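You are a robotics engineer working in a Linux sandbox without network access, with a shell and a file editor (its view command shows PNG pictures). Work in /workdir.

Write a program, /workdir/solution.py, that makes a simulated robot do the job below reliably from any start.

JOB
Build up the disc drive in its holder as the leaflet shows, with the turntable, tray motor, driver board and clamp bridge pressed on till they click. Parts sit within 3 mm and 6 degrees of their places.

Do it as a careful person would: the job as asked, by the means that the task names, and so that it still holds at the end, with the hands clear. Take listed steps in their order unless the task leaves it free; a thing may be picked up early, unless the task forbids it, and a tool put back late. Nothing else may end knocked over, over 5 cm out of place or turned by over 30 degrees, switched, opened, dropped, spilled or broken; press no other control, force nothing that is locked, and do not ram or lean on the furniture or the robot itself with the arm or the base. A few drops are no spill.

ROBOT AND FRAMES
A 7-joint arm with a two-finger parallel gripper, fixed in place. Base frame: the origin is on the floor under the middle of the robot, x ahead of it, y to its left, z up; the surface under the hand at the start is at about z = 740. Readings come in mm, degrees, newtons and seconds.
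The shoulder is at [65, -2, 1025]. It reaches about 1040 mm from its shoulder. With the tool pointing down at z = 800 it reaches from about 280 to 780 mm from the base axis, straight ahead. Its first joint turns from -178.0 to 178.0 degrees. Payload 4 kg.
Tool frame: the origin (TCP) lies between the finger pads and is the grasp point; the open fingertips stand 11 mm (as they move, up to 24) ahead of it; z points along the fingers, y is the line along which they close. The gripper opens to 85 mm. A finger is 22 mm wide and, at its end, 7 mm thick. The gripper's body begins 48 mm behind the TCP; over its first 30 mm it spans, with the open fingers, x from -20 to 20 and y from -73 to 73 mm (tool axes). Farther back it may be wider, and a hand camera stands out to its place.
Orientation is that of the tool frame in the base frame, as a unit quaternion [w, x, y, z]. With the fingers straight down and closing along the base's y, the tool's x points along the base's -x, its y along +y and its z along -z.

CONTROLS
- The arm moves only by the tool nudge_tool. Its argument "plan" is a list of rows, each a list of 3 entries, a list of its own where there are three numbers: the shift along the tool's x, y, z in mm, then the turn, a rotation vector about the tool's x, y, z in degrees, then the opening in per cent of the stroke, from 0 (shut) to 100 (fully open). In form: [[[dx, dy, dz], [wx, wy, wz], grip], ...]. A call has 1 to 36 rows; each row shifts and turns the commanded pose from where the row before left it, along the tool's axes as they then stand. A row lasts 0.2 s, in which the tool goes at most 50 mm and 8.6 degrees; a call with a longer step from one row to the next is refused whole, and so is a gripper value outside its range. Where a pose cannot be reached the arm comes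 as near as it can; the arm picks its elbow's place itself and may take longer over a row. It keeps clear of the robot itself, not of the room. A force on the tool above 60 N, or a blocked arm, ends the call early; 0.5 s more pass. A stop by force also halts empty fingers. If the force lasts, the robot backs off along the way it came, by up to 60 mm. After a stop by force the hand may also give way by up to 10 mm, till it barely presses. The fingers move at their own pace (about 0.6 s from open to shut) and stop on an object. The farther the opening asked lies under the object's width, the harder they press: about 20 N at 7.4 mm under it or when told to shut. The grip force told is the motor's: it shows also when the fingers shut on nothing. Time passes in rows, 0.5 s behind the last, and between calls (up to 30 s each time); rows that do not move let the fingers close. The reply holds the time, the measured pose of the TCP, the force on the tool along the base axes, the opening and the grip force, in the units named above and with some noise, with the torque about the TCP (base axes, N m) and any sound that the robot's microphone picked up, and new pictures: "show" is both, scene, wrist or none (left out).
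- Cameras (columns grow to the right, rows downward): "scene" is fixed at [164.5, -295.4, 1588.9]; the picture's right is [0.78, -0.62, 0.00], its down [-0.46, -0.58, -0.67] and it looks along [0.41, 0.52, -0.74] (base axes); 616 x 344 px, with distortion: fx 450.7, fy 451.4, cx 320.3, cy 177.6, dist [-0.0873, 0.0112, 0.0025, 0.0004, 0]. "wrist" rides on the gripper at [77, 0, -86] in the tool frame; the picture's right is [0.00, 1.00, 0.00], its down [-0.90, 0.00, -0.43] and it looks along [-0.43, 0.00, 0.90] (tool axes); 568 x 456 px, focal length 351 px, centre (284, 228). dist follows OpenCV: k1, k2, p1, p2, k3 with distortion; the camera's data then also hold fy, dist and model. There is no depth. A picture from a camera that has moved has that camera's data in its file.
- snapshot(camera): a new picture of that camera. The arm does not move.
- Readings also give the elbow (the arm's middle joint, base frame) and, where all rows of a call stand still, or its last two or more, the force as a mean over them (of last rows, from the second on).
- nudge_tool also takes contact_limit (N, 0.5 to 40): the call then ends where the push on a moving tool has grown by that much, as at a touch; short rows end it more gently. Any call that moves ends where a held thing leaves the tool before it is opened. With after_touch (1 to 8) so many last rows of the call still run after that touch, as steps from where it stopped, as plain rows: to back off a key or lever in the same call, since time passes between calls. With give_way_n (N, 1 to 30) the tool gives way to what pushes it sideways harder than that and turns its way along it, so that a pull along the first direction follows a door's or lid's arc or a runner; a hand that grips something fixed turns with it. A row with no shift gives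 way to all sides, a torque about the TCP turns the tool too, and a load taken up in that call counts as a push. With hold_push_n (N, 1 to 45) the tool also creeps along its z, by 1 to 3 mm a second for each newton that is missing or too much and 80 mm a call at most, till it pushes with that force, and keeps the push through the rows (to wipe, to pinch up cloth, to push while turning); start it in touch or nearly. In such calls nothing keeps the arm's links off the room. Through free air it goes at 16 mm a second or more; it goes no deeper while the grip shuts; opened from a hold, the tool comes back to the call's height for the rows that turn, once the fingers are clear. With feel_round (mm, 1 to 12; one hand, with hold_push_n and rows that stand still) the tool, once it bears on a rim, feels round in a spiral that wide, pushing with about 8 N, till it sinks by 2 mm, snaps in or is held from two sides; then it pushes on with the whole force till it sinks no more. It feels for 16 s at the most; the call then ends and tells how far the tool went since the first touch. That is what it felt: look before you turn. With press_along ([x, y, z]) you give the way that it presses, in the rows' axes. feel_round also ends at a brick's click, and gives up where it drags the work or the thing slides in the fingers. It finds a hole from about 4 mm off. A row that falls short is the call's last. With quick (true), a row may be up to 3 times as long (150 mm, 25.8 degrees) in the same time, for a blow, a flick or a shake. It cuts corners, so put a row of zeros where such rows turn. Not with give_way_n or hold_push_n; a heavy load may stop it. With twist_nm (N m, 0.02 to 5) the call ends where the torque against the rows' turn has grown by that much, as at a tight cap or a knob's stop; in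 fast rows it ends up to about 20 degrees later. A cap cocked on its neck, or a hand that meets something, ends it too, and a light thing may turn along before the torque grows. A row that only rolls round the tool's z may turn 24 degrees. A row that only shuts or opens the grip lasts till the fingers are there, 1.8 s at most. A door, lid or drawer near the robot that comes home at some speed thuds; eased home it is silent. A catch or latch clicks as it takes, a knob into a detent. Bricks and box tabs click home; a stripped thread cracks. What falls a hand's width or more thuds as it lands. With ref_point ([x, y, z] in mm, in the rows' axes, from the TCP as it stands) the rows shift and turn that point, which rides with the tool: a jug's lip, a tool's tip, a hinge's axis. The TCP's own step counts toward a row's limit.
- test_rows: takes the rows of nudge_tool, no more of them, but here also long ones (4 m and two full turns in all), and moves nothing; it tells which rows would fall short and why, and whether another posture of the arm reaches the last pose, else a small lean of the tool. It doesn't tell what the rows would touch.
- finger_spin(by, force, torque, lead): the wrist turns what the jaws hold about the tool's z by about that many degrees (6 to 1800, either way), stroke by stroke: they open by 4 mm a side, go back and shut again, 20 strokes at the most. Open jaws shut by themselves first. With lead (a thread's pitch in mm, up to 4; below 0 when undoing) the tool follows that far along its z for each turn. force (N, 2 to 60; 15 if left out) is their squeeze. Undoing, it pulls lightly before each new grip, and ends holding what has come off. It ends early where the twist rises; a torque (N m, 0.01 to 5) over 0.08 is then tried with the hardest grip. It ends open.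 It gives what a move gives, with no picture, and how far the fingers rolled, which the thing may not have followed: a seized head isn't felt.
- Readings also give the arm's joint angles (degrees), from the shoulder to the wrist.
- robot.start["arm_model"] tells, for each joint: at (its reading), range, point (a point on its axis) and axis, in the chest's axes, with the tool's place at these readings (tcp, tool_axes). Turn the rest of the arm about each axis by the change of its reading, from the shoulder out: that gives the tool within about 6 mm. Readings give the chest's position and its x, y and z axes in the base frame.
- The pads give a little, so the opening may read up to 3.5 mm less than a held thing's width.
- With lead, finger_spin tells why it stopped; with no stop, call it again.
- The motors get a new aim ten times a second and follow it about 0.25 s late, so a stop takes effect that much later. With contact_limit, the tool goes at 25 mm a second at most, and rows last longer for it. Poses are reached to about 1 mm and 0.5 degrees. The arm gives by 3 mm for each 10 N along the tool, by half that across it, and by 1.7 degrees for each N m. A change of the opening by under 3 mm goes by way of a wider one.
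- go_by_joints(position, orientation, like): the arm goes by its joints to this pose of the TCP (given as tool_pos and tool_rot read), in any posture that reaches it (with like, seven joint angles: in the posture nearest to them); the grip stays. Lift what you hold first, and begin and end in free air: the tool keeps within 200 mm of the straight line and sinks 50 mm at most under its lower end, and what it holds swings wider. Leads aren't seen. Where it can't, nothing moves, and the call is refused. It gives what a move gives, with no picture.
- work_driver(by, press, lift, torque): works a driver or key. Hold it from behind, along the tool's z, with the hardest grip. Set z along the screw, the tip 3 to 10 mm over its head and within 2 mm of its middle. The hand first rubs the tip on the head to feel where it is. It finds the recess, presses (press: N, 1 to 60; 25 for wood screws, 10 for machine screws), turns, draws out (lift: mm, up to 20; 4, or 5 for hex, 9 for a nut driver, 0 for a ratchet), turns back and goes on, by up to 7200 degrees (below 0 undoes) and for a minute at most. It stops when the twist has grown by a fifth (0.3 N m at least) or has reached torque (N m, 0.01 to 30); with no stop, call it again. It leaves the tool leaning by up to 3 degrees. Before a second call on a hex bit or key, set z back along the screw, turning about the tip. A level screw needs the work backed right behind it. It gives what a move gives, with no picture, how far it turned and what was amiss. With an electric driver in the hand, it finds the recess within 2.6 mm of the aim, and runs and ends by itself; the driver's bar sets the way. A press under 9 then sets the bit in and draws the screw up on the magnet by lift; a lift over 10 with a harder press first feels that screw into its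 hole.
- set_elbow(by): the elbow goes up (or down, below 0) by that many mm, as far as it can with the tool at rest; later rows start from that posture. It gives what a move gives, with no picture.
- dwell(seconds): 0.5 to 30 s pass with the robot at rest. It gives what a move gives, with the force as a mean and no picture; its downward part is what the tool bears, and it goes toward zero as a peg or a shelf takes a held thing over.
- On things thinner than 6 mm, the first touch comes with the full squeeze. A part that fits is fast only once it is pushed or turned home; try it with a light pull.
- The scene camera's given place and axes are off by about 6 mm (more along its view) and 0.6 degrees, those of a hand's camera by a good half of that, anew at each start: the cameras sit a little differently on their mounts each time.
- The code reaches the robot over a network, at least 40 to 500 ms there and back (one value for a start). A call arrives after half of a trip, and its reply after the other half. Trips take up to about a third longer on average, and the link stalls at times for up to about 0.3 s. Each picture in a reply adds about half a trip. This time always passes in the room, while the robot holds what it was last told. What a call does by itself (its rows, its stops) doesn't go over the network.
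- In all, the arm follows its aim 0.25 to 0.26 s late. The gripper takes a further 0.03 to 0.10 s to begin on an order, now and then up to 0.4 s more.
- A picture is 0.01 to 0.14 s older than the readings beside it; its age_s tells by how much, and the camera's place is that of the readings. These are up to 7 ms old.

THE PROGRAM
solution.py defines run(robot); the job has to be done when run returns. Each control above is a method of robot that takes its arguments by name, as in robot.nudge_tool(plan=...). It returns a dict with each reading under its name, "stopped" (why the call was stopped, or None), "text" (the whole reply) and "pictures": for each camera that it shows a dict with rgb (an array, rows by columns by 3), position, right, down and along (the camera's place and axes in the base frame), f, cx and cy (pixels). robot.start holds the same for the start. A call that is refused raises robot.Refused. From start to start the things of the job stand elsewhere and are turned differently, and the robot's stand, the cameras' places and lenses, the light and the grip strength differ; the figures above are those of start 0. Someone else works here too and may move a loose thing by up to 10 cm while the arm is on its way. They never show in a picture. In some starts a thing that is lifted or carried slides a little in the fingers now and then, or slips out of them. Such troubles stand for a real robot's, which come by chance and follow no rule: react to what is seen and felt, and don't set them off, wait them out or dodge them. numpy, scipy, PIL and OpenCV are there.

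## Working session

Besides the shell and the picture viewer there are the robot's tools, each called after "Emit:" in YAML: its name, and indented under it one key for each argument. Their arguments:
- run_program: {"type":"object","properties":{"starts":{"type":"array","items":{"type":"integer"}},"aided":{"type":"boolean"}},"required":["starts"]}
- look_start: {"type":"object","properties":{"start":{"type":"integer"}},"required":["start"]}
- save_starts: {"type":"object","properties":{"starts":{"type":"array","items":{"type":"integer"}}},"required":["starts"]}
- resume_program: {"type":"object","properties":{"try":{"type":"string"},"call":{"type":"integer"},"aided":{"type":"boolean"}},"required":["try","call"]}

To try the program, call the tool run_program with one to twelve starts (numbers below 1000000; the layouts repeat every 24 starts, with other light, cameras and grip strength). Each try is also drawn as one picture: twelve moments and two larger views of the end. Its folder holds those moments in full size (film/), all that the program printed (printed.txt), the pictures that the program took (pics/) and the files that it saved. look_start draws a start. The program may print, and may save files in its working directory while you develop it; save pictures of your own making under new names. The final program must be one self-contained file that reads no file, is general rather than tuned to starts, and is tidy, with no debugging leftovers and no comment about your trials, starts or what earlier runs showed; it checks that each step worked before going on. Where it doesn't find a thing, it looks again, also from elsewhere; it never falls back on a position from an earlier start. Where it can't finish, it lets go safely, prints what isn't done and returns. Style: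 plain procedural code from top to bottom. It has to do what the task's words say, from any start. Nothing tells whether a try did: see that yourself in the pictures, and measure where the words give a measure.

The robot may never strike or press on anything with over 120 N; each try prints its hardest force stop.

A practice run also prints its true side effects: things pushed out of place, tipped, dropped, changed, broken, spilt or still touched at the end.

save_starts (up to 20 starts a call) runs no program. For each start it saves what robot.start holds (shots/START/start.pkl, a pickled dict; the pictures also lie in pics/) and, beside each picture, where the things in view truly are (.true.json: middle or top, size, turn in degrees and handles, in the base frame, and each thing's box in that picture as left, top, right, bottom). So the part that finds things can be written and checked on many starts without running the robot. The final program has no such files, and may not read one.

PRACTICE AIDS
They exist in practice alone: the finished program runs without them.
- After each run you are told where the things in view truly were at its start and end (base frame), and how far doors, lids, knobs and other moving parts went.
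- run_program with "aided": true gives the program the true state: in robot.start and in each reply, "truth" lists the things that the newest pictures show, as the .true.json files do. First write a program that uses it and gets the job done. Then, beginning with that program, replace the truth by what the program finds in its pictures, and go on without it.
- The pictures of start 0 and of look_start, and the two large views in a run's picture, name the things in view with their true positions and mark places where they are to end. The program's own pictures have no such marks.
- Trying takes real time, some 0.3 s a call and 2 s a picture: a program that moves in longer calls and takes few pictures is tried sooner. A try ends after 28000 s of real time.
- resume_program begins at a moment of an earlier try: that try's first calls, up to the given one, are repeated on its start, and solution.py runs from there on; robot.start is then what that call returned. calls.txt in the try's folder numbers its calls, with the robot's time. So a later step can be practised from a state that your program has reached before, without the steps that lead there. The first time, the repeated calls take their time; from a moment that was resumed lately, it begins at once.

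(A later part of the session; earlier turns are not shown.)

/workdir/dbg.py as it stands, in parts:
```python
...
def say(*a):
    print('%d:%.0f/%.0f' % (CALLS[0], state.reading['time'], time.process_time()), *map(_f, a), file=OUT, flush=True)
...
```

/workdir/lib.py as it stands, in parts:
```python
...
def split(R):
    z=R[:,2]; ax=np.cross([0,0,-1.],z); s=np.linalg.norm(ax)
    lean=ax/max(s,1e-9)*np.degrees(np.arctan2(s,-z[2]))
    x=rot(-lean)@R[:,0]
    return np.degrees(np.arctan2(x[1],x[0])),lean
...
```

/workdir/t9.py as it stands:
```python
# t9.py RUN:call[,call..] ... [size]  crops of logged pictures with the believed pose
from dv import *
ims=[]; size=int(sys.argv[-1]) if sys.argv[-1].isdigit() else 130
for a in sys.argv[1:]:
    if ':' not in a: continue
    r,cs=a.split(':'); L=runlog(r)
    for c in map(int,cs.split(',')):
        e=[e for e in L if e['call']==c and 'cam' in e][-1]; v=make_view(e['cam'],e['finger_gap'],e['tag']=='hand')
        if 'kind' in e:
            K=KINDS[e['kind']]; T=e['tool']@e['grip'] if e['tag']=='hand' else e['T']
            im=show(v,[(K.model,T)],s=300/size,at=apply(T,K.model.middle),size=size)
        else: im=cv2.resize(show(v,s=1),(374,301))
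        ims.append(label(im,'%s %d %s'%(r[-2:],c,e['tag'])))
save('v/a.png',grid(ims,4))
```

```bash
cd /workdir; cat > sm2.sh <<'E'
#!/bin/bash
# one line per attempt
for r in "$@"; do for d in runs/${r}*; do echo "== $d"; python - $d/say.txt <<'P'
import sys,re
out=[]; tr=''
num=lambda s:[float(x) for x in re.findall(r'-?\d+\.?\d*',s)]
for l in open(sys.argv[1]):
    l=re.sub(r' +',' ',l.rstrip()); c,rest=l.split(':')[0],l.split(' ',1)[1]
    if rest.startswith('truth'):
        v=num(rest); tr=' TR d%.0f t%.0f/%.0f'%((v[0]**2+v[1]**2+v[2]**2)**.5,v[3],v[4])
    elif ' cost ' in l:
        m=re.match(r'(\D+) ([\d.]+) (\[.*?\]) tilt ([\d.]+) cost ([\d.]+) (\w+) (\S+) (\d) (\S+) (.*)',rest); p=num(m[3]); q=num(m[10])
        out.append('%s %s s%s (%.0f,%.0f,%.0f) t%.0f%s c%.0f %s l%.0f>%.0f'%(c,m[1].split()[-1],m[2][1:],*p,float(m[4]),tr,float(m[5]),'seat' if m[6]=='True' else 'ASIDE',(q[1]**2+q[2]**2)**.5,(q[5]**2+q[6]**2)**.5)); tr=''
    elif not out: continue
    elif rest.startswith('down') and 'True' in rest: out[-1]+=' dn%.0f'%num(rest)[2]
    elif rest.startswith('shut') and num(rest)[0]<1: out[-1]+=' EMPTY'
    elif rest.startswith('pushed'): out[-1]+=' p%.0f'%num(rest)[3]
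    elif rest.startswith('pressed'): out[-1]+=' P'
    elif rest.startswith('NOTE'): out[-1]+=' '+rest[5:]
    elif rest.startswith('seated'): out[-1]+=' ok?'+rest.split()[1]
    elif 'pop' in rest: out[-1]+=' POP'
    elif re.search('MISHAP|TROUBLE|Error|File ',l) and 'test drop' not in l: out[-1]+=' !'+c+' '+re.sub('MISHAP |the ','',rest)[-42:]
for o in out:
    if re.search(r'!|ASIDE|slid|POP| p\d.* p\d| c\d\d| t\d\d| t[7-9]|TR d[3-9]|TR d\d\d',o): print(o)
print('attempts',len(out),l[:50])
P
done; done
E
chmod +x sm2.sh; ./sm2.sh 021
```

```text
== runs/021_start10
85 damper s.67 (487,-2,755) t90 TR d1 t90/90 c3 ASIDE l35>55
101 damper s.74 (355,365,745) t0 TR d1 t180/0 c2 seat l8>8 p14 p0 ok?0.76
141 damper s.40 (598,394,748) t90 TR d1 t90/90 c4 ASIDE l35>55
198 damper s.71 (675,247,745) t0 TR d1 t0/0 c2 seat l8>8 p8 p1 ok?0.76
220 deck s.76 (455,469,754) t5 TR d1 t5/5 c1 seat l5>0 !227 motor deck is not between fingers
297 rod s.58 (620,14,750) t0 TR d0 t0/90 c0 seat l0>0 ok?True !417 TROUBLE no guide rod was found
attempts 14 417:1100/332 TROUBLE no guide rod was found
== runs/021_start19
122 damper s.77 (521,-31,753) t0 TR d1 t0/0 c3 seat l0>0 p12 p1 ok?0.70
178 damper s.41 (414,-83,747) t90 TR d0 t90/90 c6 ASIDE l25>55
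211 damper s.45 (501,-51,755) t90 TR d1 t90/90 c3 ASIDE l35>55 EMPTY !218 orange damper is not between fingers
225 damper s.43 (501,-49,755) t89 TR d0 t90/91 c4 ASIDE l34>55 EMPTY !232 orange damper is not between fingers
266 damper s.43 (525,-57,755) t89 TR d1 t90/89 c3 ASIDE l34>55 EMPTY !273 orange damper is not between fingers
279 damper s.41 (517,-54,755) t89 TR d1 t90/91 c4 ASIDE l34>55 EMPTY !286 orange damper is not between fingers
292 damper s.43 (519,-57,755) t90 TR d1 t90/90 c3 ASIDE l35>55
331 deck s.78 (465,260,764) t13 TR d1 t13/13 c1 seat l13>0 dn6 !338 fingers met something on way down
343 deck s.80 (465,260,764) t13 TR d0 t13/13 c1 seat l13>0 ok?0.82
383 rod s.61 (575,-138,750) t0 TR d1 t45/90 c0 seat l0>0 dn-1 ok?True
424 rod s.54 (745,-179,747) t9 TR d2 t25/81 c1 seat l1>8 ok?True
488 sled s.56 (724,113,747) t180 TR d1 t180/180 c22 ASIDE l55>45
524 turntable s.78 (718,198,746) t0 TR d0 t0/0 c0 seat l0>0 dropped !595 TROUBLE no turntable was found
attempts 24 595:1438/439 TROUBLE no turntable was found
== runs/021_start3
52 damper s.67 (643,264,753) t0 TR d1 t0/0 c6 seat l16>16 dn5 !56 fingers met something on way down
99 damper s.53 (733,126,748) t88 TR d1 t90/88 c26 ASIDE l20>55 EMPTY !106 blue damper is not between fingers
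112 damper s.47 (734,125,748) t90 TR d1 t90/90 c13 ASIDE l18>45 EMPTY !116 blue damper is not between fingers
123 damper s.53 (741,127,748) t86 TR d1 t90/86 c11 ASIDE l29>55
140 damper s.73 (382,-212,745) t0 TR d1 t180/0 c2 seat l8>8 p17 p0 ok?0.62
178 damper s.80 (513,22,753) t0 TR d1 t180/0 c3 seat l0>0 p6 p-0 ok?0.62
294 damper s.42 (550,288,764) t0 TR d11 t180/0 c2 seat l0>0 !298 orange damper is not between fingers
346 damper s.40 (550,288,764) t0 TR d11 t180/0 c2 seat l0>0 !353 orange damper is not between fingers
361 damper s.39 (550,288,764) t0 TR d11 t180/0 c4 seat l8>8 !368 orange damper is not between fingers !454 TROUBLE no orange damper was found
attempts 14 454:1055/239 TROUBLE no orange damper was found
== runs/021_start6
106 damper s.64 (501,241,755) t88 TR d1 t90/92 c53 ASIDE l24>55 !112 blue damper is not between fingers
125 damper s.63 (505,237,755) t88 TR d1 t90/88 c8 ASIDE l33>55 !132 blue damper is not between fingers
140 damper s.64 (503,229,755) t89 TR d1 t90/91 c48 ASIDE l20>45 dn10 !147 fingers met something on way down
152 damper s.58 (502,229,756) t89 TR d1 t90/89 c30 ASIDE l26>55 dn2 !159 blue damper is not between fingers
167 damper s.61 (498,229,756) t89 TR d1 t90/91 c44 ASIDE l17>55 dn11 !171 fingers met something on way down
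176 damper s.60 (497,230,755) t90 TR d0 t90/90 c51 ASIDE l18>55 dn11 !183 fingers met something on way down
188 damper s.63 (497,230,755) t90 TR d0 t90/90 c49 ASIDE l18>55 dn10 !195 fingers met something on way down
200 damper s.62 (497,230,755) t89 TR d0 t90/89 c50 ASIDE l10>45
233 damper s.59 (496,250,763) t89 TR d0 t91/89 c2 ASIDE l36>55 dn4 !240 fingers met something on way down
245 damper s.55 (496,250,763) t89 TR d0 t91/91 c4 ASIDE l34>55 dn6 !252 fingers met something on way down
258 damper s.51 (496,249,763) t88 TR d1 t91/88 c6 ASIDE l33>45 dn4 !265 fingers met something on way down !267 TROUBLE blue damper could not be put in
attempts 14 267:703/182 TROUBLE the blue damper could not be p
```

```bash
cd /workdir; export OMP_NUM_THREADS=1 OPENBLAS_NUM_THREADS=1; python t9.py 021_start19:212,226,293 021_start3:100,113,294,295 021_start6:107,126,177,234 021_start10:297 150; ls runs/021_start19/pics | head -3; s(){ echo "== $1"; awk -F: -v a=$2 -v b=$3 '$1>=a && $1<=b' runs/$1/say.txt | tr -s ' ' | cut -c1-150; }; s 021_start19 211 219; s 021_start19 292 301; s 021_start6 125 132; s 021_start6 200 233; s 021_start10 290 330; s 021_start3 280 298
```

```text
000_scene.json
000_scene.png
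000_wrist.json
== 021_start19
211:446/75 truth [ 0.66 -0.17 0.34] tilt 90 seen 89.57
211:446/79 orange damper 0.45 [500.66 -51.17 755.34] tilt 89.57 cost 3.46 False 14.60 6 0 (-63.71 [30.99 15.31 -0. ]) (-113.77 [-50.33 22.17 0. ])
212:460/79 before grip 0.33
217:465/79 down False [-0.03 -0.48 0.94]
218:467/79 shut 0.00 [1.2, -2.7, 5.5]
218:467/79 MISHAP the orange damper is not between the fingers
== 021_start19
292:651/142 truth [ 0.77 -0.2 0.32] tilt 90 seen 89.63
292:651/146 orange damper 0.43 [518.77 -57.2 755.32] tilt 89.63 cost 3.45 False 14.60 6 0 (-61.82 [30.53 16.36 -0. ]) (-113.77 [-50.33 22.17 0. ])
293:664/146 before grip 0.20
298:670/146 down False [-1.15 -0.04 -0.22]
299:671/146 shut 12.20 [0.3, -0.4, 3.5]
299:671/146 in hand 12.20 0.60 [-0.8 0. -0.01]
301:677/147 in hand 12.20 0.47 [-0.01 -0.2 0. ]
== 021_start6
125:316/69 truth [ 0.14 -0.34 0.46] tilt 90 seen 87.99
125:316/74 blue damper 0.63 [505.14 236.66 755.46] tilt 87.99 cost 7.98 False 14.60 3 0 (75.83 [-31.99 8.08 0. ]) (110.36 [51.57 19.13 -0. ])
126:330/74 before grip 0.25
131:337/74 down False [ 0.84 -0.98 -0.03]
132:338/74 shut 3.80 [3.0, 0.1, 3.5]
132:338/74 MISHAP the blue damper is not between the fingers
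== 021_start6
200:518/137 truth [-0.12 0.04 0.4 ] tilt 90 seen 89.42
200:518/145 blue damper 0.62 [496.88 230.04 755.4 ] tilt 89.42 cost 50.15 False 14.60 6 0 (27.54 [ 8.6 5.14 -0. ]) (110.36 [-42.19 -15.65 0. ])
201:536/145 before grip 0.41
206:543/145 down False [ 0.84 0.02 -0.13]
207:544/145 shut 14.20 [3.2, -4.0, 0.6]
207:544/145 in hand 14.20 0.52 [-0.98 -0.06 -0. ]
209:551/145 in hand 14.20 0.60 [-0.01 -0.16 -0.04]
210:554/145 aside [ 0.69 -0.33 -0.69]
215:566/146 truth [-0.61 -0.64 0.46] tilt 0 seen 0.00
215:566/147 blue damper 0.75 [382.39 196.36 745.46] tilt 0.00 cost 1.81 True 14.60 6 0 (30.00 [-4. 6.93 0. ]) (-0.01 [-0.01 7.98 0. ])
216:570/147 before grip 0.47
221:576/147 down False [-0.3 -0.05 -0.1 ]
222:578/147 shut 14.90 [0.0, 0.0, 0.5]
222:578/147 in hand 14.90 0.59 [0.05 0.3 0. ]
225:583/147 NOTE dropped
225:583/147 MISHAP test drop
233:604/154 truth [0.06 0.01 0.23] tilt 91 seen 89.26
233:604/159 blue damper 0.59 [496.06 250.01 763.23] tilt 89.26 cost 2.39 False 14.60 6 0 (-2.49 [ 1.55 35.71 -0. ]) (110.36 [51.57 19.13 -0. ])
== 021_start10
297:679/123 truth [ 0.04 0.35 -0.05] tilt 0 seen 90.00
297:679/124 guide rod 0.58 [620.04 14.35 749.95] tilt 0.00 cost 0.18 True 4 6 0 (66.16 [-0. 0. 0.]) (0.05 [ 0. -0.03 0. ])
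298:693/124 before grip 0.50
301:697/124 down False [ 1.16 1.25 -0.49]
302:698/124 shut 3.60 [-1.1, 0.7, 2.5]
302:698/124 in hand 3.60 0.53 [-0. -0.17 -0. ]
304:704/124 in hand 3.60 0.55 [-0. 0.01 -0. ]
309:710/124 lowered [ 0.7 -0.39 -0.07] [-1.5, 0.5, 4.2]
312:716/124 seated True
312:716/124 ---- checkpoint 6
== 021_start3
294:670/132 truth [ 0.57 0.06 11.36] tilt 180 seen 0.00
294:670/132 orange damper 0.42 [549.57 288.06 764.36] tilt 0.00 cost 1.75 True 14.60 6 0 (50.01 [-0. 0. 0.]) (-49.96 [ 0.01 -0.02 0. ])
295:680/132 before grip 0.09
297:683/132 down False [ 0.83 -0.96 0.41]
298:685/132 shut 4.60 [-1.1, 1.9, -0.5]
298:685/132 MISHAP the orange damper is not between the fingers
```

View /workdir/v/a.png

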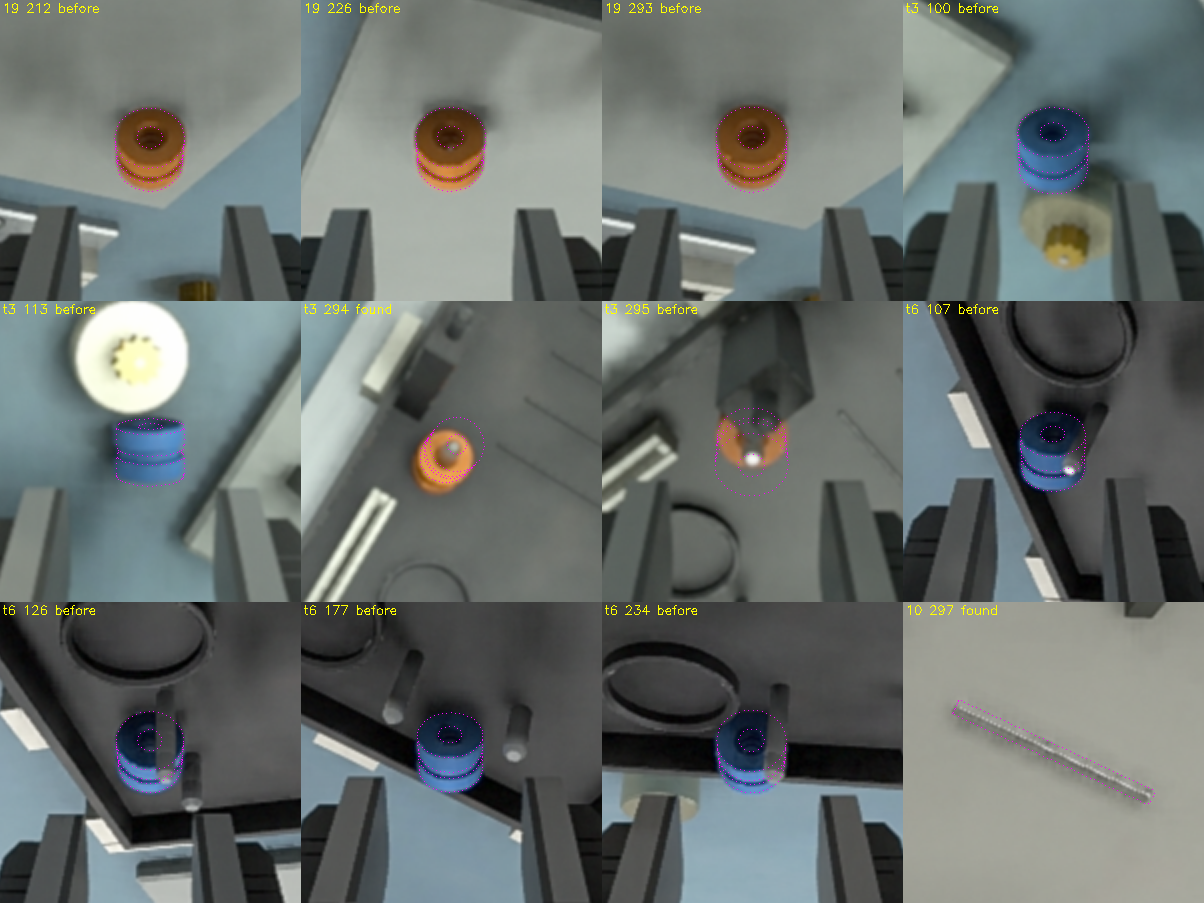

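```bash
cd /workdir; wc -l src/*; cat mk.sh; cat src/1_geometry* src/2_models*
```

```text
  177 src/1_geometry.py
  180 src/2_models.py
  197 src/3_fit.py
  394 src/4_find.py
  177 src/5_motion.py
  165 src/6_grip.py
  158 src/7_look.py
  297 src/8_job.py
 1745 total
#!/bin/bash
# with arguments: development build; without: the final program
if [ $# -gt 0 ]; then cat src/[0-9]*.py "$@" > solution.py
else cat src/[0-9]*.py | grep -v -E '^ *(say|keep)\(' | python -c "import sys; print(sys.stdin.read().rstrip())" > solution.py; fi
"""Builds up the disc drive in its holder, in the order of the leaflet.

Every part is described by a few boxes and cylinders. These models are fitted to the edges in the
hand camera's pictures: to find the parts, to see how one sits in the fingers, and to check it in
its seat. Lengths are in mm, angles in degrees, poses are 4 x 4 matrices in the base frame.
"""
import re
from contextlib import suppress
from functools import lru_cache
from itertools import product
from types import SimpleNamespace as Record

import cv2
import numpy as np
from scipy.spatial.transform import Rotation

inv = np.linalg.inv
norm = np.linalg.norm


# ---------------------------------------------------------------- geometry

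def rot(x=0.0, y=0.0, z=0.0):
    """Rotation matrix of a rotation vector."""
    return cv2.Rodrigues(np.radians([x, y, z]))[0]


def rotvec(R):
    return Rotation.from_matrix(R).as_rotvec(degrees=True)


def pose(p=(0, 0, 0), R=np.eye(3)):
    T = np.eye(4)
    T[:3, :3], T[:3, 3] = R, p
    return T


def apply(T, points):
    return np.asarray(points, float) @ T[:3, :3].T + T[:3, 3]


def shifted(T, by):
    return pose(by) @ T


def unit(v):
    return v / np.maximum(norm(v, axis=-1, keepdims=True), 1e-9)


def wrap(angle):
    return (angle + 180) % 360 - 180


def heading(v):
    return np.degrees(np.arctan2(v[1], v[0]))


def angle_between(a, b):
    return np.degrees(np.arccos(np.clip(unit(a) @ unit(b), -1, 1)))


def turn_onto(a, b):
    """The smallest rotation vector that takes direction a to direction b."""
    return unit(np.cross(a, b)) * angle_between(a, b)


def is_near(A, B, distance, angle):
    """Whether two poses lie within a distance and an angle of each other."""
    return norm(A[:3, 3] - B[:3, 3]) < distance and np.sum(A[:3, :3] * B[:3, :3]) > 1 + 2 * np.cos(np.radians(angle))


UP = np.array([0.0, 0.0, 1.0])
DOWNWARD = rot(x=180)


# ---------------------------------------------------------------- models of boxes and cylinders

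def box(x, y, size_x, size_y, z0, z1, colour=None):
    return Record(form='box', low=np.array([x - size_x / 2, y - size_y / 2, z0]),
                  high=np.array([x + size_x / 2, y + size_y / 2, z1]), colour=colour)


def cylinder(x, y, radius, z0, z1, colour=None, top_radius=None):
    bounds = box(x, y, *[2 * (top_radius or radius)] * 2, z0, z1)
    return Record(form='cylinder', x=x, y=y, z0=z0, z1=z1, r0=radius, r1=top_radius or radius, colour=colour,
                  low=bounds.low, high=bounds.high)


def disc(x, y, radius, z, colour=None):
    """A round hole or mark in a level face."""
    return cylinder(x, y, radius, z - 0.02, z + 0.02, colour)


def patch(x, y, size_x, size_y, z, colour=None):
    """A square hole or mark in a level face."""
    return box(x, y, size_x, size_y, z - 0.02, z + 0.02, colour)


def make_model(shapes, step):
    """Points along the shapes' edges, `step` apart, and the shapes as arrays for ray casting."""
    points, tangents, flanks = [], [], []
    boxes = [s for s in shapes if s.form == 'box']
    cylinders = [s for s in shapes if s.form == 'cylinder']
    for s in boxes:
        size = s.high - s.low
        for axis in np.flatnonzero(size > 0.1):
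            n = max(1, round(size[axis] / step))
            along = np.outer((np.arange(n) + 0.5) / n, np.eye(3)[axis])
            for corner in np.ndindex(2, 2, 2):
                if corner[axis] == 0 and (corner[2] or size[2] > 0.1):
                    points.append(s.low + (along + corner) * size)
                    tangents.append(np.tile(np.eye(3)[axis], (n, 1)))
    for s in cylinders:
        height = s.z1 - s.z0
        for z, r in [(s.z1, s.r1), (s.z0, s.r0)][:2 if height > 0.1 else 1]:
            a = np.linspace(0, 2 * np.pi, max(8, round(2 * np.pi * r / step)), endpoint=False)
            points.append(np.c_[s.x + r * np.cos(a), s.y + r * np.sin(a), z + 0 * a])
            tangents.append(np.c_[-np.sin(a), np.cos(a), 0 * a])
        n = round(height / step)
        for t in (np.arange(n) + 0.5) / max(n, 1):
            flanks.append((s.x, s.y, s.z0 + t * height, s.r0 + t * (s.r1 - s.r0), (s.r1 - s.r0) / height))
    points = np.vstack(points)
    low, high = points.min(0), points.max(0)
    lows, highs = np.float32([(s.low, s.high) for s in boxes + cylinders]).transpose(1, 2, 0)[..., None]
    return Record(points=points, tangents=np.vstack(tangents), flanks=np.reshape(flanks, (-1, 5)),
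                  lows=lows, highs=highs, round=slice(len(boxes), None),
                  colours=[s.colour for s in boxes + cylinders], middle=(low + high) / 2,
                  corners=low + np.array(list(np.ndindex(2, 2, 2))) * (high - low))


def cast(model, origins, directions, shrink=0.0):
    """For each ray and shape: how far along the ray the shape begins (inf if it is missed)."""
    o = np.float32(origins).reshape(-1, 3).T
    d = np.float32(np.where(abs(directions) < 1e-7, 1e-7, directions)).reshape(-1, 3).T
    low, high = model.lows + np.float32(shrink), model.highs - np.float32(shrink)
    enter, leave = np.float32(0), np.where((low < high).all(0), np.float32(np.inf), np.float32(-1))
    for axis in range(3):
        a, b = (low[axis] - o[axis]) / d[axis], (high[axis] - o[axis]) / d[axis]
        enter, leave = np.maximum(enter, np.minimum(a, b)), np.minimum(leave, np.maximum(a, b))
    low, high = low[:, model.round], high[:, model.round]
    x, y = (low[:2] + high[:2]) / 2 - o[:2, None]
    square = d[0] ** 2 + d[1] ** 2
    nearest = (x * d[0] + y * d[1]) / square
    half = np.sqrt(np.maximum((high[0] - low[0]) ** 2 / 4 - (x * d[1] - y * d[0]) ** 2 / square, 0) / square)
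    enter[model.round] = np.maximum(enter[model.round], nearest - half)
    leave[model.round] = np.minimum(leave[model.round], nearest + half)
    return np.where(enter < leave, enter, np.inf).T


def may_hide(thing, points, eye):
    """Whether a thing's bounding box comes between some of the points and an eye."""
    back, corners = inv(thing.T), thing.kind.model.corners
    points, eye = apply(back, points), apply(back, eye)
    a, b = (corners[[0, -1], None] - points) / (eye - points + 1e-9)
    return (np.maximum(np.minimum(a, b).max(1), 0) < np.maximum(a, b).min(1)).any()


def blocked(model, points, eye, shrink=0.12):
    """Which points the model hides from an eye (all in the model's frame)."""
    return (cast(model, points, eye - points, shrink) < 1).any(1)


def outline(model, eye):
    """The model's edge points and tangents, with its cylinders' contours as seen from an eye."""
    centre, radius, slope = model.flanks[:, :3], model.flanks[:, 3:4], model.flanks[:, 4:]
    to_eye = eye - centre
    cosine = (radius + slope * to_eye[:, 2:])[:, 0] / np.maximum(np.hypot(to_eye[:, 0], to_eye[:, 1]), 1e-6)
    real = abs(cosine) < 0.97
    points, tangents = [model.points], [model.tangents]
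    for side in (1, -1):
        a = np.arctan2(to_eye[:, 1], to_eye[:, 0]) + side * np.arccos(np.clip(cosine, -1, 1))
        outward = np.c_[np.cos(a), np.sin(a), 0 * a]
        points.append((centre + outward * radius)[real])
        tangents.append((outward * slope + UP)[real])
    return np.vstack(points), np.vstack(tangents)


# ---------------------------------------------------------------- the things of the job
# Each thing's z points up and its y away from the drive's gear end, as it sits in the drive.

SIDES = (-1, 1)


def pin(x, y, radius, z0, z1):
    return [cylinder(x, y, radius, z0, z1 - 2), cylinder(x, y, radius, z1 - 2, z1, top_radius=radius / 2)]


def frame_shapes():
    """The drive frame in its holder; z = 0 is the frame's floor."""
    shapes = [box(0, 0, 163, 185, -8, -2.9, 'metal'), box(0, 0, 124, 168, -2.9, 0, 'black'),
              box(-47, -58, 7.2, 41.5, 0, 8.1, 'white'), disc(-19.25, -58, 13.2, 2.3)]
    shapes += pin(3, -58, 1.9, 0, 21.1) + pin(30, -58, 2.35, 0, 14.1)
    for a in SIDES:
        shapes += [box(a * 60.6, 0, 2.8, 168, 0, 9, 'black'), box(0, a * 82.6, 124, 2.8, 0, 9, 'black'),
                   box(a * 54, -4, 9.7, 13.9, 0, 38.9, 'black'),
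                   box(a * 66.6, 0, 5.6, 24, -2.9, 6.1, 'white'), box(0, a * 88.6, 16, 5.6, -2.9, 6.1, 'white')]
        shapes += pin(a * 54, -4, 2.4, 38.9, 46.9) + pin(a * 38, -20, 2.4, 0, 20.1) + pin(a * 38, 68, 2.4, 0, 20.1)
        for b in SIDES:
            shapes += [box(a * 66.6, b * 77.9, 5.6, 27, -2.9, 6.1, 'white'), disc(a * 75.9, b * 54.4, 4, -2.2),
                       box(a * 54.4, b * 88.6, 16, 5.6, -2.9, 6.1, 'white')]
    return shapes


def deck_shapes():
    shapes = [box(0, 0, 92.2, 104.1, 0, 2, 'metal'), patch(0, 20, 21.8, 41.8, 2),
              cylinder(0, -28, 13, 2, 11, 'olive'), cylinder(0, -28, 1.9, 11, 18)]
    for a in SIDES:
        shapes += [disc(a * 38, b * 44, 3, 2) for b in SIDES]
        shapes += [box(a * 17, y, 9.9, 7.6, 2, 10.8, 'black') for y in (-8, 48)]
    return shapes


def bridge_shapes():
    shapes = [box(0, 0, 122.3, 34.1, 0, 3, 'metal'), disc(0, 0, 8.5, 3)]
    for a in SIDES:
        shapes += [disc(a * 54, 0, 2.7, 3), patch(a * 32, 0, 17.9, 9.8, 3), box(0, a * 16.3, 92, 1.5, 3, 8.7, 'metal')]
    return shapes


def damper_shapes(colour):
    return [cylinder(0, 0, 7.3, 0, 4.5, colour), cylinder(0, 0, 7.3, 6.4, 10.9, colour),
            disc(0, 0, 2.65, 10.9), disc(0, 0, 2.65, 0)]


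def kind(name, colour, shapes, step, holds=(), turns=(0,), reversible=False, lying=np.eye(3)):
    """A kind of thing and the colour that marks it. turns: turns about its z that leave it the same;
    reversible: either end may be up; lying: how it usually rests."""
    return Record(name=name, colour=colour, model=make_model(shapes, step), step=step, holds=holds, turns=turns,
                  reversible=reversible, lying=lying)


def hold(at, width, depths, angles, pitch=0):
    """A way to grip: the point between the pads, the width there, how far the fingertips go past that
    point, the headings of the tool's x in the thing's frame, and the tool's pitch to the thing's z.
    What is gripped across its z lies flat and thin: there the fingertips have to touch the ground."""
    return Record(at=np.array(at, float), width=width, depths=depths, angles=angles, pitch=pitch)


def fallen(thing, lying, colour):
    """The same kind of thing when it has fallen over, and the colour that marks it then."""
    return Record(**{**vars(thing), 'lying': lying, 'colour': colour})


ROUND = tuple(range(0, 360, 10))
ALONG_X, ALONG_Y = (90, 270), (0, 180)

FRAME = kind('drive frame', 'black', frame_shapes(), 3.0)
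GREY_BOARD = kind('grey parts board', 'grey', [box(0, 0, 188, 238, -8, 0, 'grey'), cylinder(0, -35, 1.7, 0, 13.5)]
                  + [box(55 + a * 2.6, 85, 2.5, 43, 0, 10.6) for a in SIDES]
                  + [box(x, y, 5.7, 12, 0, 10) for x in (-68.3, -22.3) for y in (68.3, 102.3)], 3.0)
DARK_BOARD = kind('dark parts board', 'black', [box(0, 0, 149, 239, -8, 0, 'black')]
                  + [box(a * 44, 64, 7.8, 37.5, 0, 9.8) for a in SIDES]
                  + [box(a * 26, -50, 7.8, 90, 0, 9.8) for a in SIDES], 4.0)

LEAFLET = kind('leaflet', 'white', [box(0, 156, 440, 316, -2, 3, 'white')], 6.0, lying=rot(x=59))

DAMPER_HOLDS = [hold((0, 0, 5.45), 14.6, (4, 2.5, 1, -0.5), ROUND)]
ORANGE_DAMPER = kind('orange damper', 'orange', damper_shapes('orange'), 1.0, DAMPER_HOLDS, ROUND, True)
BLUE_DAMPER = kind('blue damper', 'blue', damper_shapes('blue'), 1.0, DAMPER_HOLDS, ROUND, True)
DECK = kind('motor deck', 'olive', deck_shapes(), 2.0, [hold((0, -28, 6.5), 26, (3.3, 2.3, 0.5), ALONG_Y),
                                                        hold((0, -8, 6.5), 43.9, (3.3, 2.3, 0.5), ALONG_X)])
ROD = kind('guide rod', 'glint', [cylinder(0, 0, 2, 0, 60, 'glint')], 1.2,
           [hold((0, 0, z), 4, (1.3, 0.5), (0, 180), 90) for z in (30, 20, 10)], ROUND, True, rot(x=-90))
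SLED = kind('laser sled', 'orange', [box(0, 0, 29.4, 21.5, 0, 5.9, 'metal'), box(0, 0, 45.8, 21.6, 5.9, 11.6, 'metal'),
                           box(0, -2.5, 17.4, 13.4, 11.6, 14.9, 'black'), patch(0, 8, 40.3, 5.8, 11.6, 'orange'),
                           disc(0, -3.5, 3, 14.9, 'blue')], 1.3,
            [hold((0, 0, 8.7), 21.6, (5, 3), ALONG_Y), hold((0, 0, 8.7), 45.8, (5, 3), ALONG_X)])
TURNTABLE = kind('turntable', 'black', [cylinder(0, 0, 14.6, 0, 7.6, 'black'), disc(0, 0, 11.5, 7.6, 'black'),
                               cylinder(0, 0, 7.5, 7.6, 11.7, 'grey', 5.5)], 1.3,
                 [hold((0, 0, 3.8), 29.2, (2.6, 1.4), ROUND)], ROUND)
LARGE_GEAR = kind('large gear', 'white', [cylinder(0, 0, 20, 0, 7, 'white'), cylinder(0, 0, 6.8, 7, 11.8, 'white'),
                                 disc(0, 0, 2.75, 11.8), disc(0, 0, 2.75, 0)], 1.3,
                  [hold((0, 0, 9.4), 13.6, (1.6,), ROUND), hold((0, 0, 3.5), 38, (2.3, 1.2), ROUND)], ROUND)
TRAY_MOTOR = kind('tray motor', 'olive', [cylinder(0, 0, 11.9, 0, 11, 'olive'), cylinder(0, 0, 4.85, 13.3, 19.1, 'yellow')],
                  1.1, [hold((0, 0, 5.5), 23.8, (2, 0.5), ROUND)], ROUND)
DOUBLE_GEAR = kind('double gear', 'yellow', [cylinder(0, 0, 6.9, 0, 13, 'yellow'), cylinder(0, 0, 18, 13, 19.1, 'yellow'),
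                                   disc(0, 0, 2.1, 19.1), disc(0, 0, 2.1, 0)], 1.3,
                   [hold((0, 0, 16), 34, (4, 2.5), ROUND)], ROUND)
DRIVER_BOARD = kind('driver board', 'green', [box(0, 0, 1.6, 36.2, 0, 28, 'green'), box(2.9, 10, 4.2, 12, 20.5, 27.3, 'white'),
                                     box(1.9, -7, 2.2, 12, 10.5, 22, 'black')], 1.2,
                    [hold((0, 0, 21), 36, (6, 3), ALONG_Y)] + [hold((0, 0, 23), 36, (3, 1, -1), (0, 180), a * 90) for a in SIDES])
BRIDGE = kind('clamp bridge', 'metal', bridge_shapes(), 2.0, [hold((0, 0, 4.3), 34, (5.5, 3.2), ALONG_Y)], (0, 180))
CLAMPER = kind('disc clamper', 'white', [cylinder(0, 0, 7.3, 0, 5, 'white'), cylinder(0, 0, 13, 5, 18.1, 'white'),
                                cylinder(0, 0, 13, 18.1, 19.1, 'white', 12), disc(0, 0, 8, 19.1, 'metal')], 1.2,
               [hold((0, 0, 12), 26, (5, 3), ROUND)], ROUND)

FALLEN = ([fallen(SLED, rot(x=turn), 'metal') for turn in (90, -90, 180)]
          + [fallen(DRIVER_BOARD, rot(y=turn), 'green') for turn in (90, -90)])


def step(thing, seat, entry, clicks=False):
    """A step of the leaflet: the seat in the frame, and how far over the seat the part first engages."""
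    return Record(kind=thing, seat=seat, entry=entry, clicks=clicks)


STEPS = [step(BLUE_DAMPER, pose((-38, 68, 0)), 20), step(BLUE_DAMPER, pose((38, 68, 0)), 20),
         step(ORANGE_DAMPER, pose((-38, -20, 0)), 20), step(ORANGE_DAMPER, pose((38, -20, 0)), 20),
         step(DECK, pose((0, 24, 11)), 9),
         step(ROD, pose((-17, 14, 19), rot(x=-90)), 5), step(ROD, pose((17, 14, 19), rot(x=-90)), 5),
         step(SLED, pose((0, 44, 15.3)), 6),
         step(TURNTABLE, pose((0, -4, 23)), 6, True),
         step(LARGE_GEAR, pose((30, -58, 0)), 14), step(TRAY_MOTOR, pose((-19.25, -58, 0)), 2.5, True),
         step(DOUBLE_GEAR, pose((3, -58, 0)), 21),
         step(DRIVER_BOARD, pose((-47, -58, 0)), 8, True),
         step(BRIDGE, pose((0, -4, 39)), 8, True),
         step(CLAMPER, pose((0, -4, 37)), 5)]


# ---------------------------------------------------------------- the hand

STROKE = 85.0
PAD_WIDTH, PAD_THICKNESS = 22.0, 6.7
CAMERA_IN_TOOL = pose((76.8, 0, -86), rot(y=-25.5) @ rot(z=90))


def fingertip(gap):
    """How far the fingertips stand ahead of the TCP at this opening."""
    return float(np.interp(gap, [0, 12, 25, 38, 51, 68, 85], [24.1, 24.2, 23.9, 22.8, 20.8, 16.6, 11]))


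def finger_shapes(gap, inner_gap=None):
    """Pads and links at an opening; with inner_gap, the pads sweep on to that one."""
    inner_gap = gap if inner_gap is None else inner_gap
    tip, outer = fingertip(gap), gap / 2 + PAD_THICKNESS
    shapes = []
    for a in SIDES:
        shapes += [box(0, a * (outer + inner_gap / 2) / 2, PAD_WIDTH, outer - inner_gap / 2, tip - 37.5, fingertip(inner_gap)),
                   box(0, a * (outer + 3.5), 16, 7, tip - 37.5, tip - 10),
                   box(0, a * (gap / 2 + 13), 36, 25, tip - 70, tip - 35),
                   box(0, a * (gap / 4 + 36), 26, 28, -70, tip - 46)]
    return shapes


BODY_SHAPES = [box(0, 0, 40, 146, -78, -48), box(12, 0, 126, 100, -200, -78), box(77, 0, 48, 48, -125, -68),
               box(0, 0, 100, 100, -360, -200)]


def surface_points(shapes, step):
    points = []
    for s in shapes:
        last = np.ceil((s.high - s.low) / step).astype(int)
        index = np.array(list(np.ndindex(*last + 1)))
        points.append(s.low + index[((index == 0) | (index == last)).any(1)] / last * (s.high - s.low))
    return np.vstack(points)


@lru_cache(None)
def pad_points(gap, inner_gap):
    return surface_points(finger_shapes(gap, inner_gap)[::4], 2.8)


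@lru_cache(None)
def hand_points(gap, inner_gap):
    """Points all over the hand, while the fingers move between two openings."""
    return np.vstack([pad_points(gap, inner_gap), surface_points(finger_shapes(gap), 8), surface_points(BODY_SHAPES, 20)])
```

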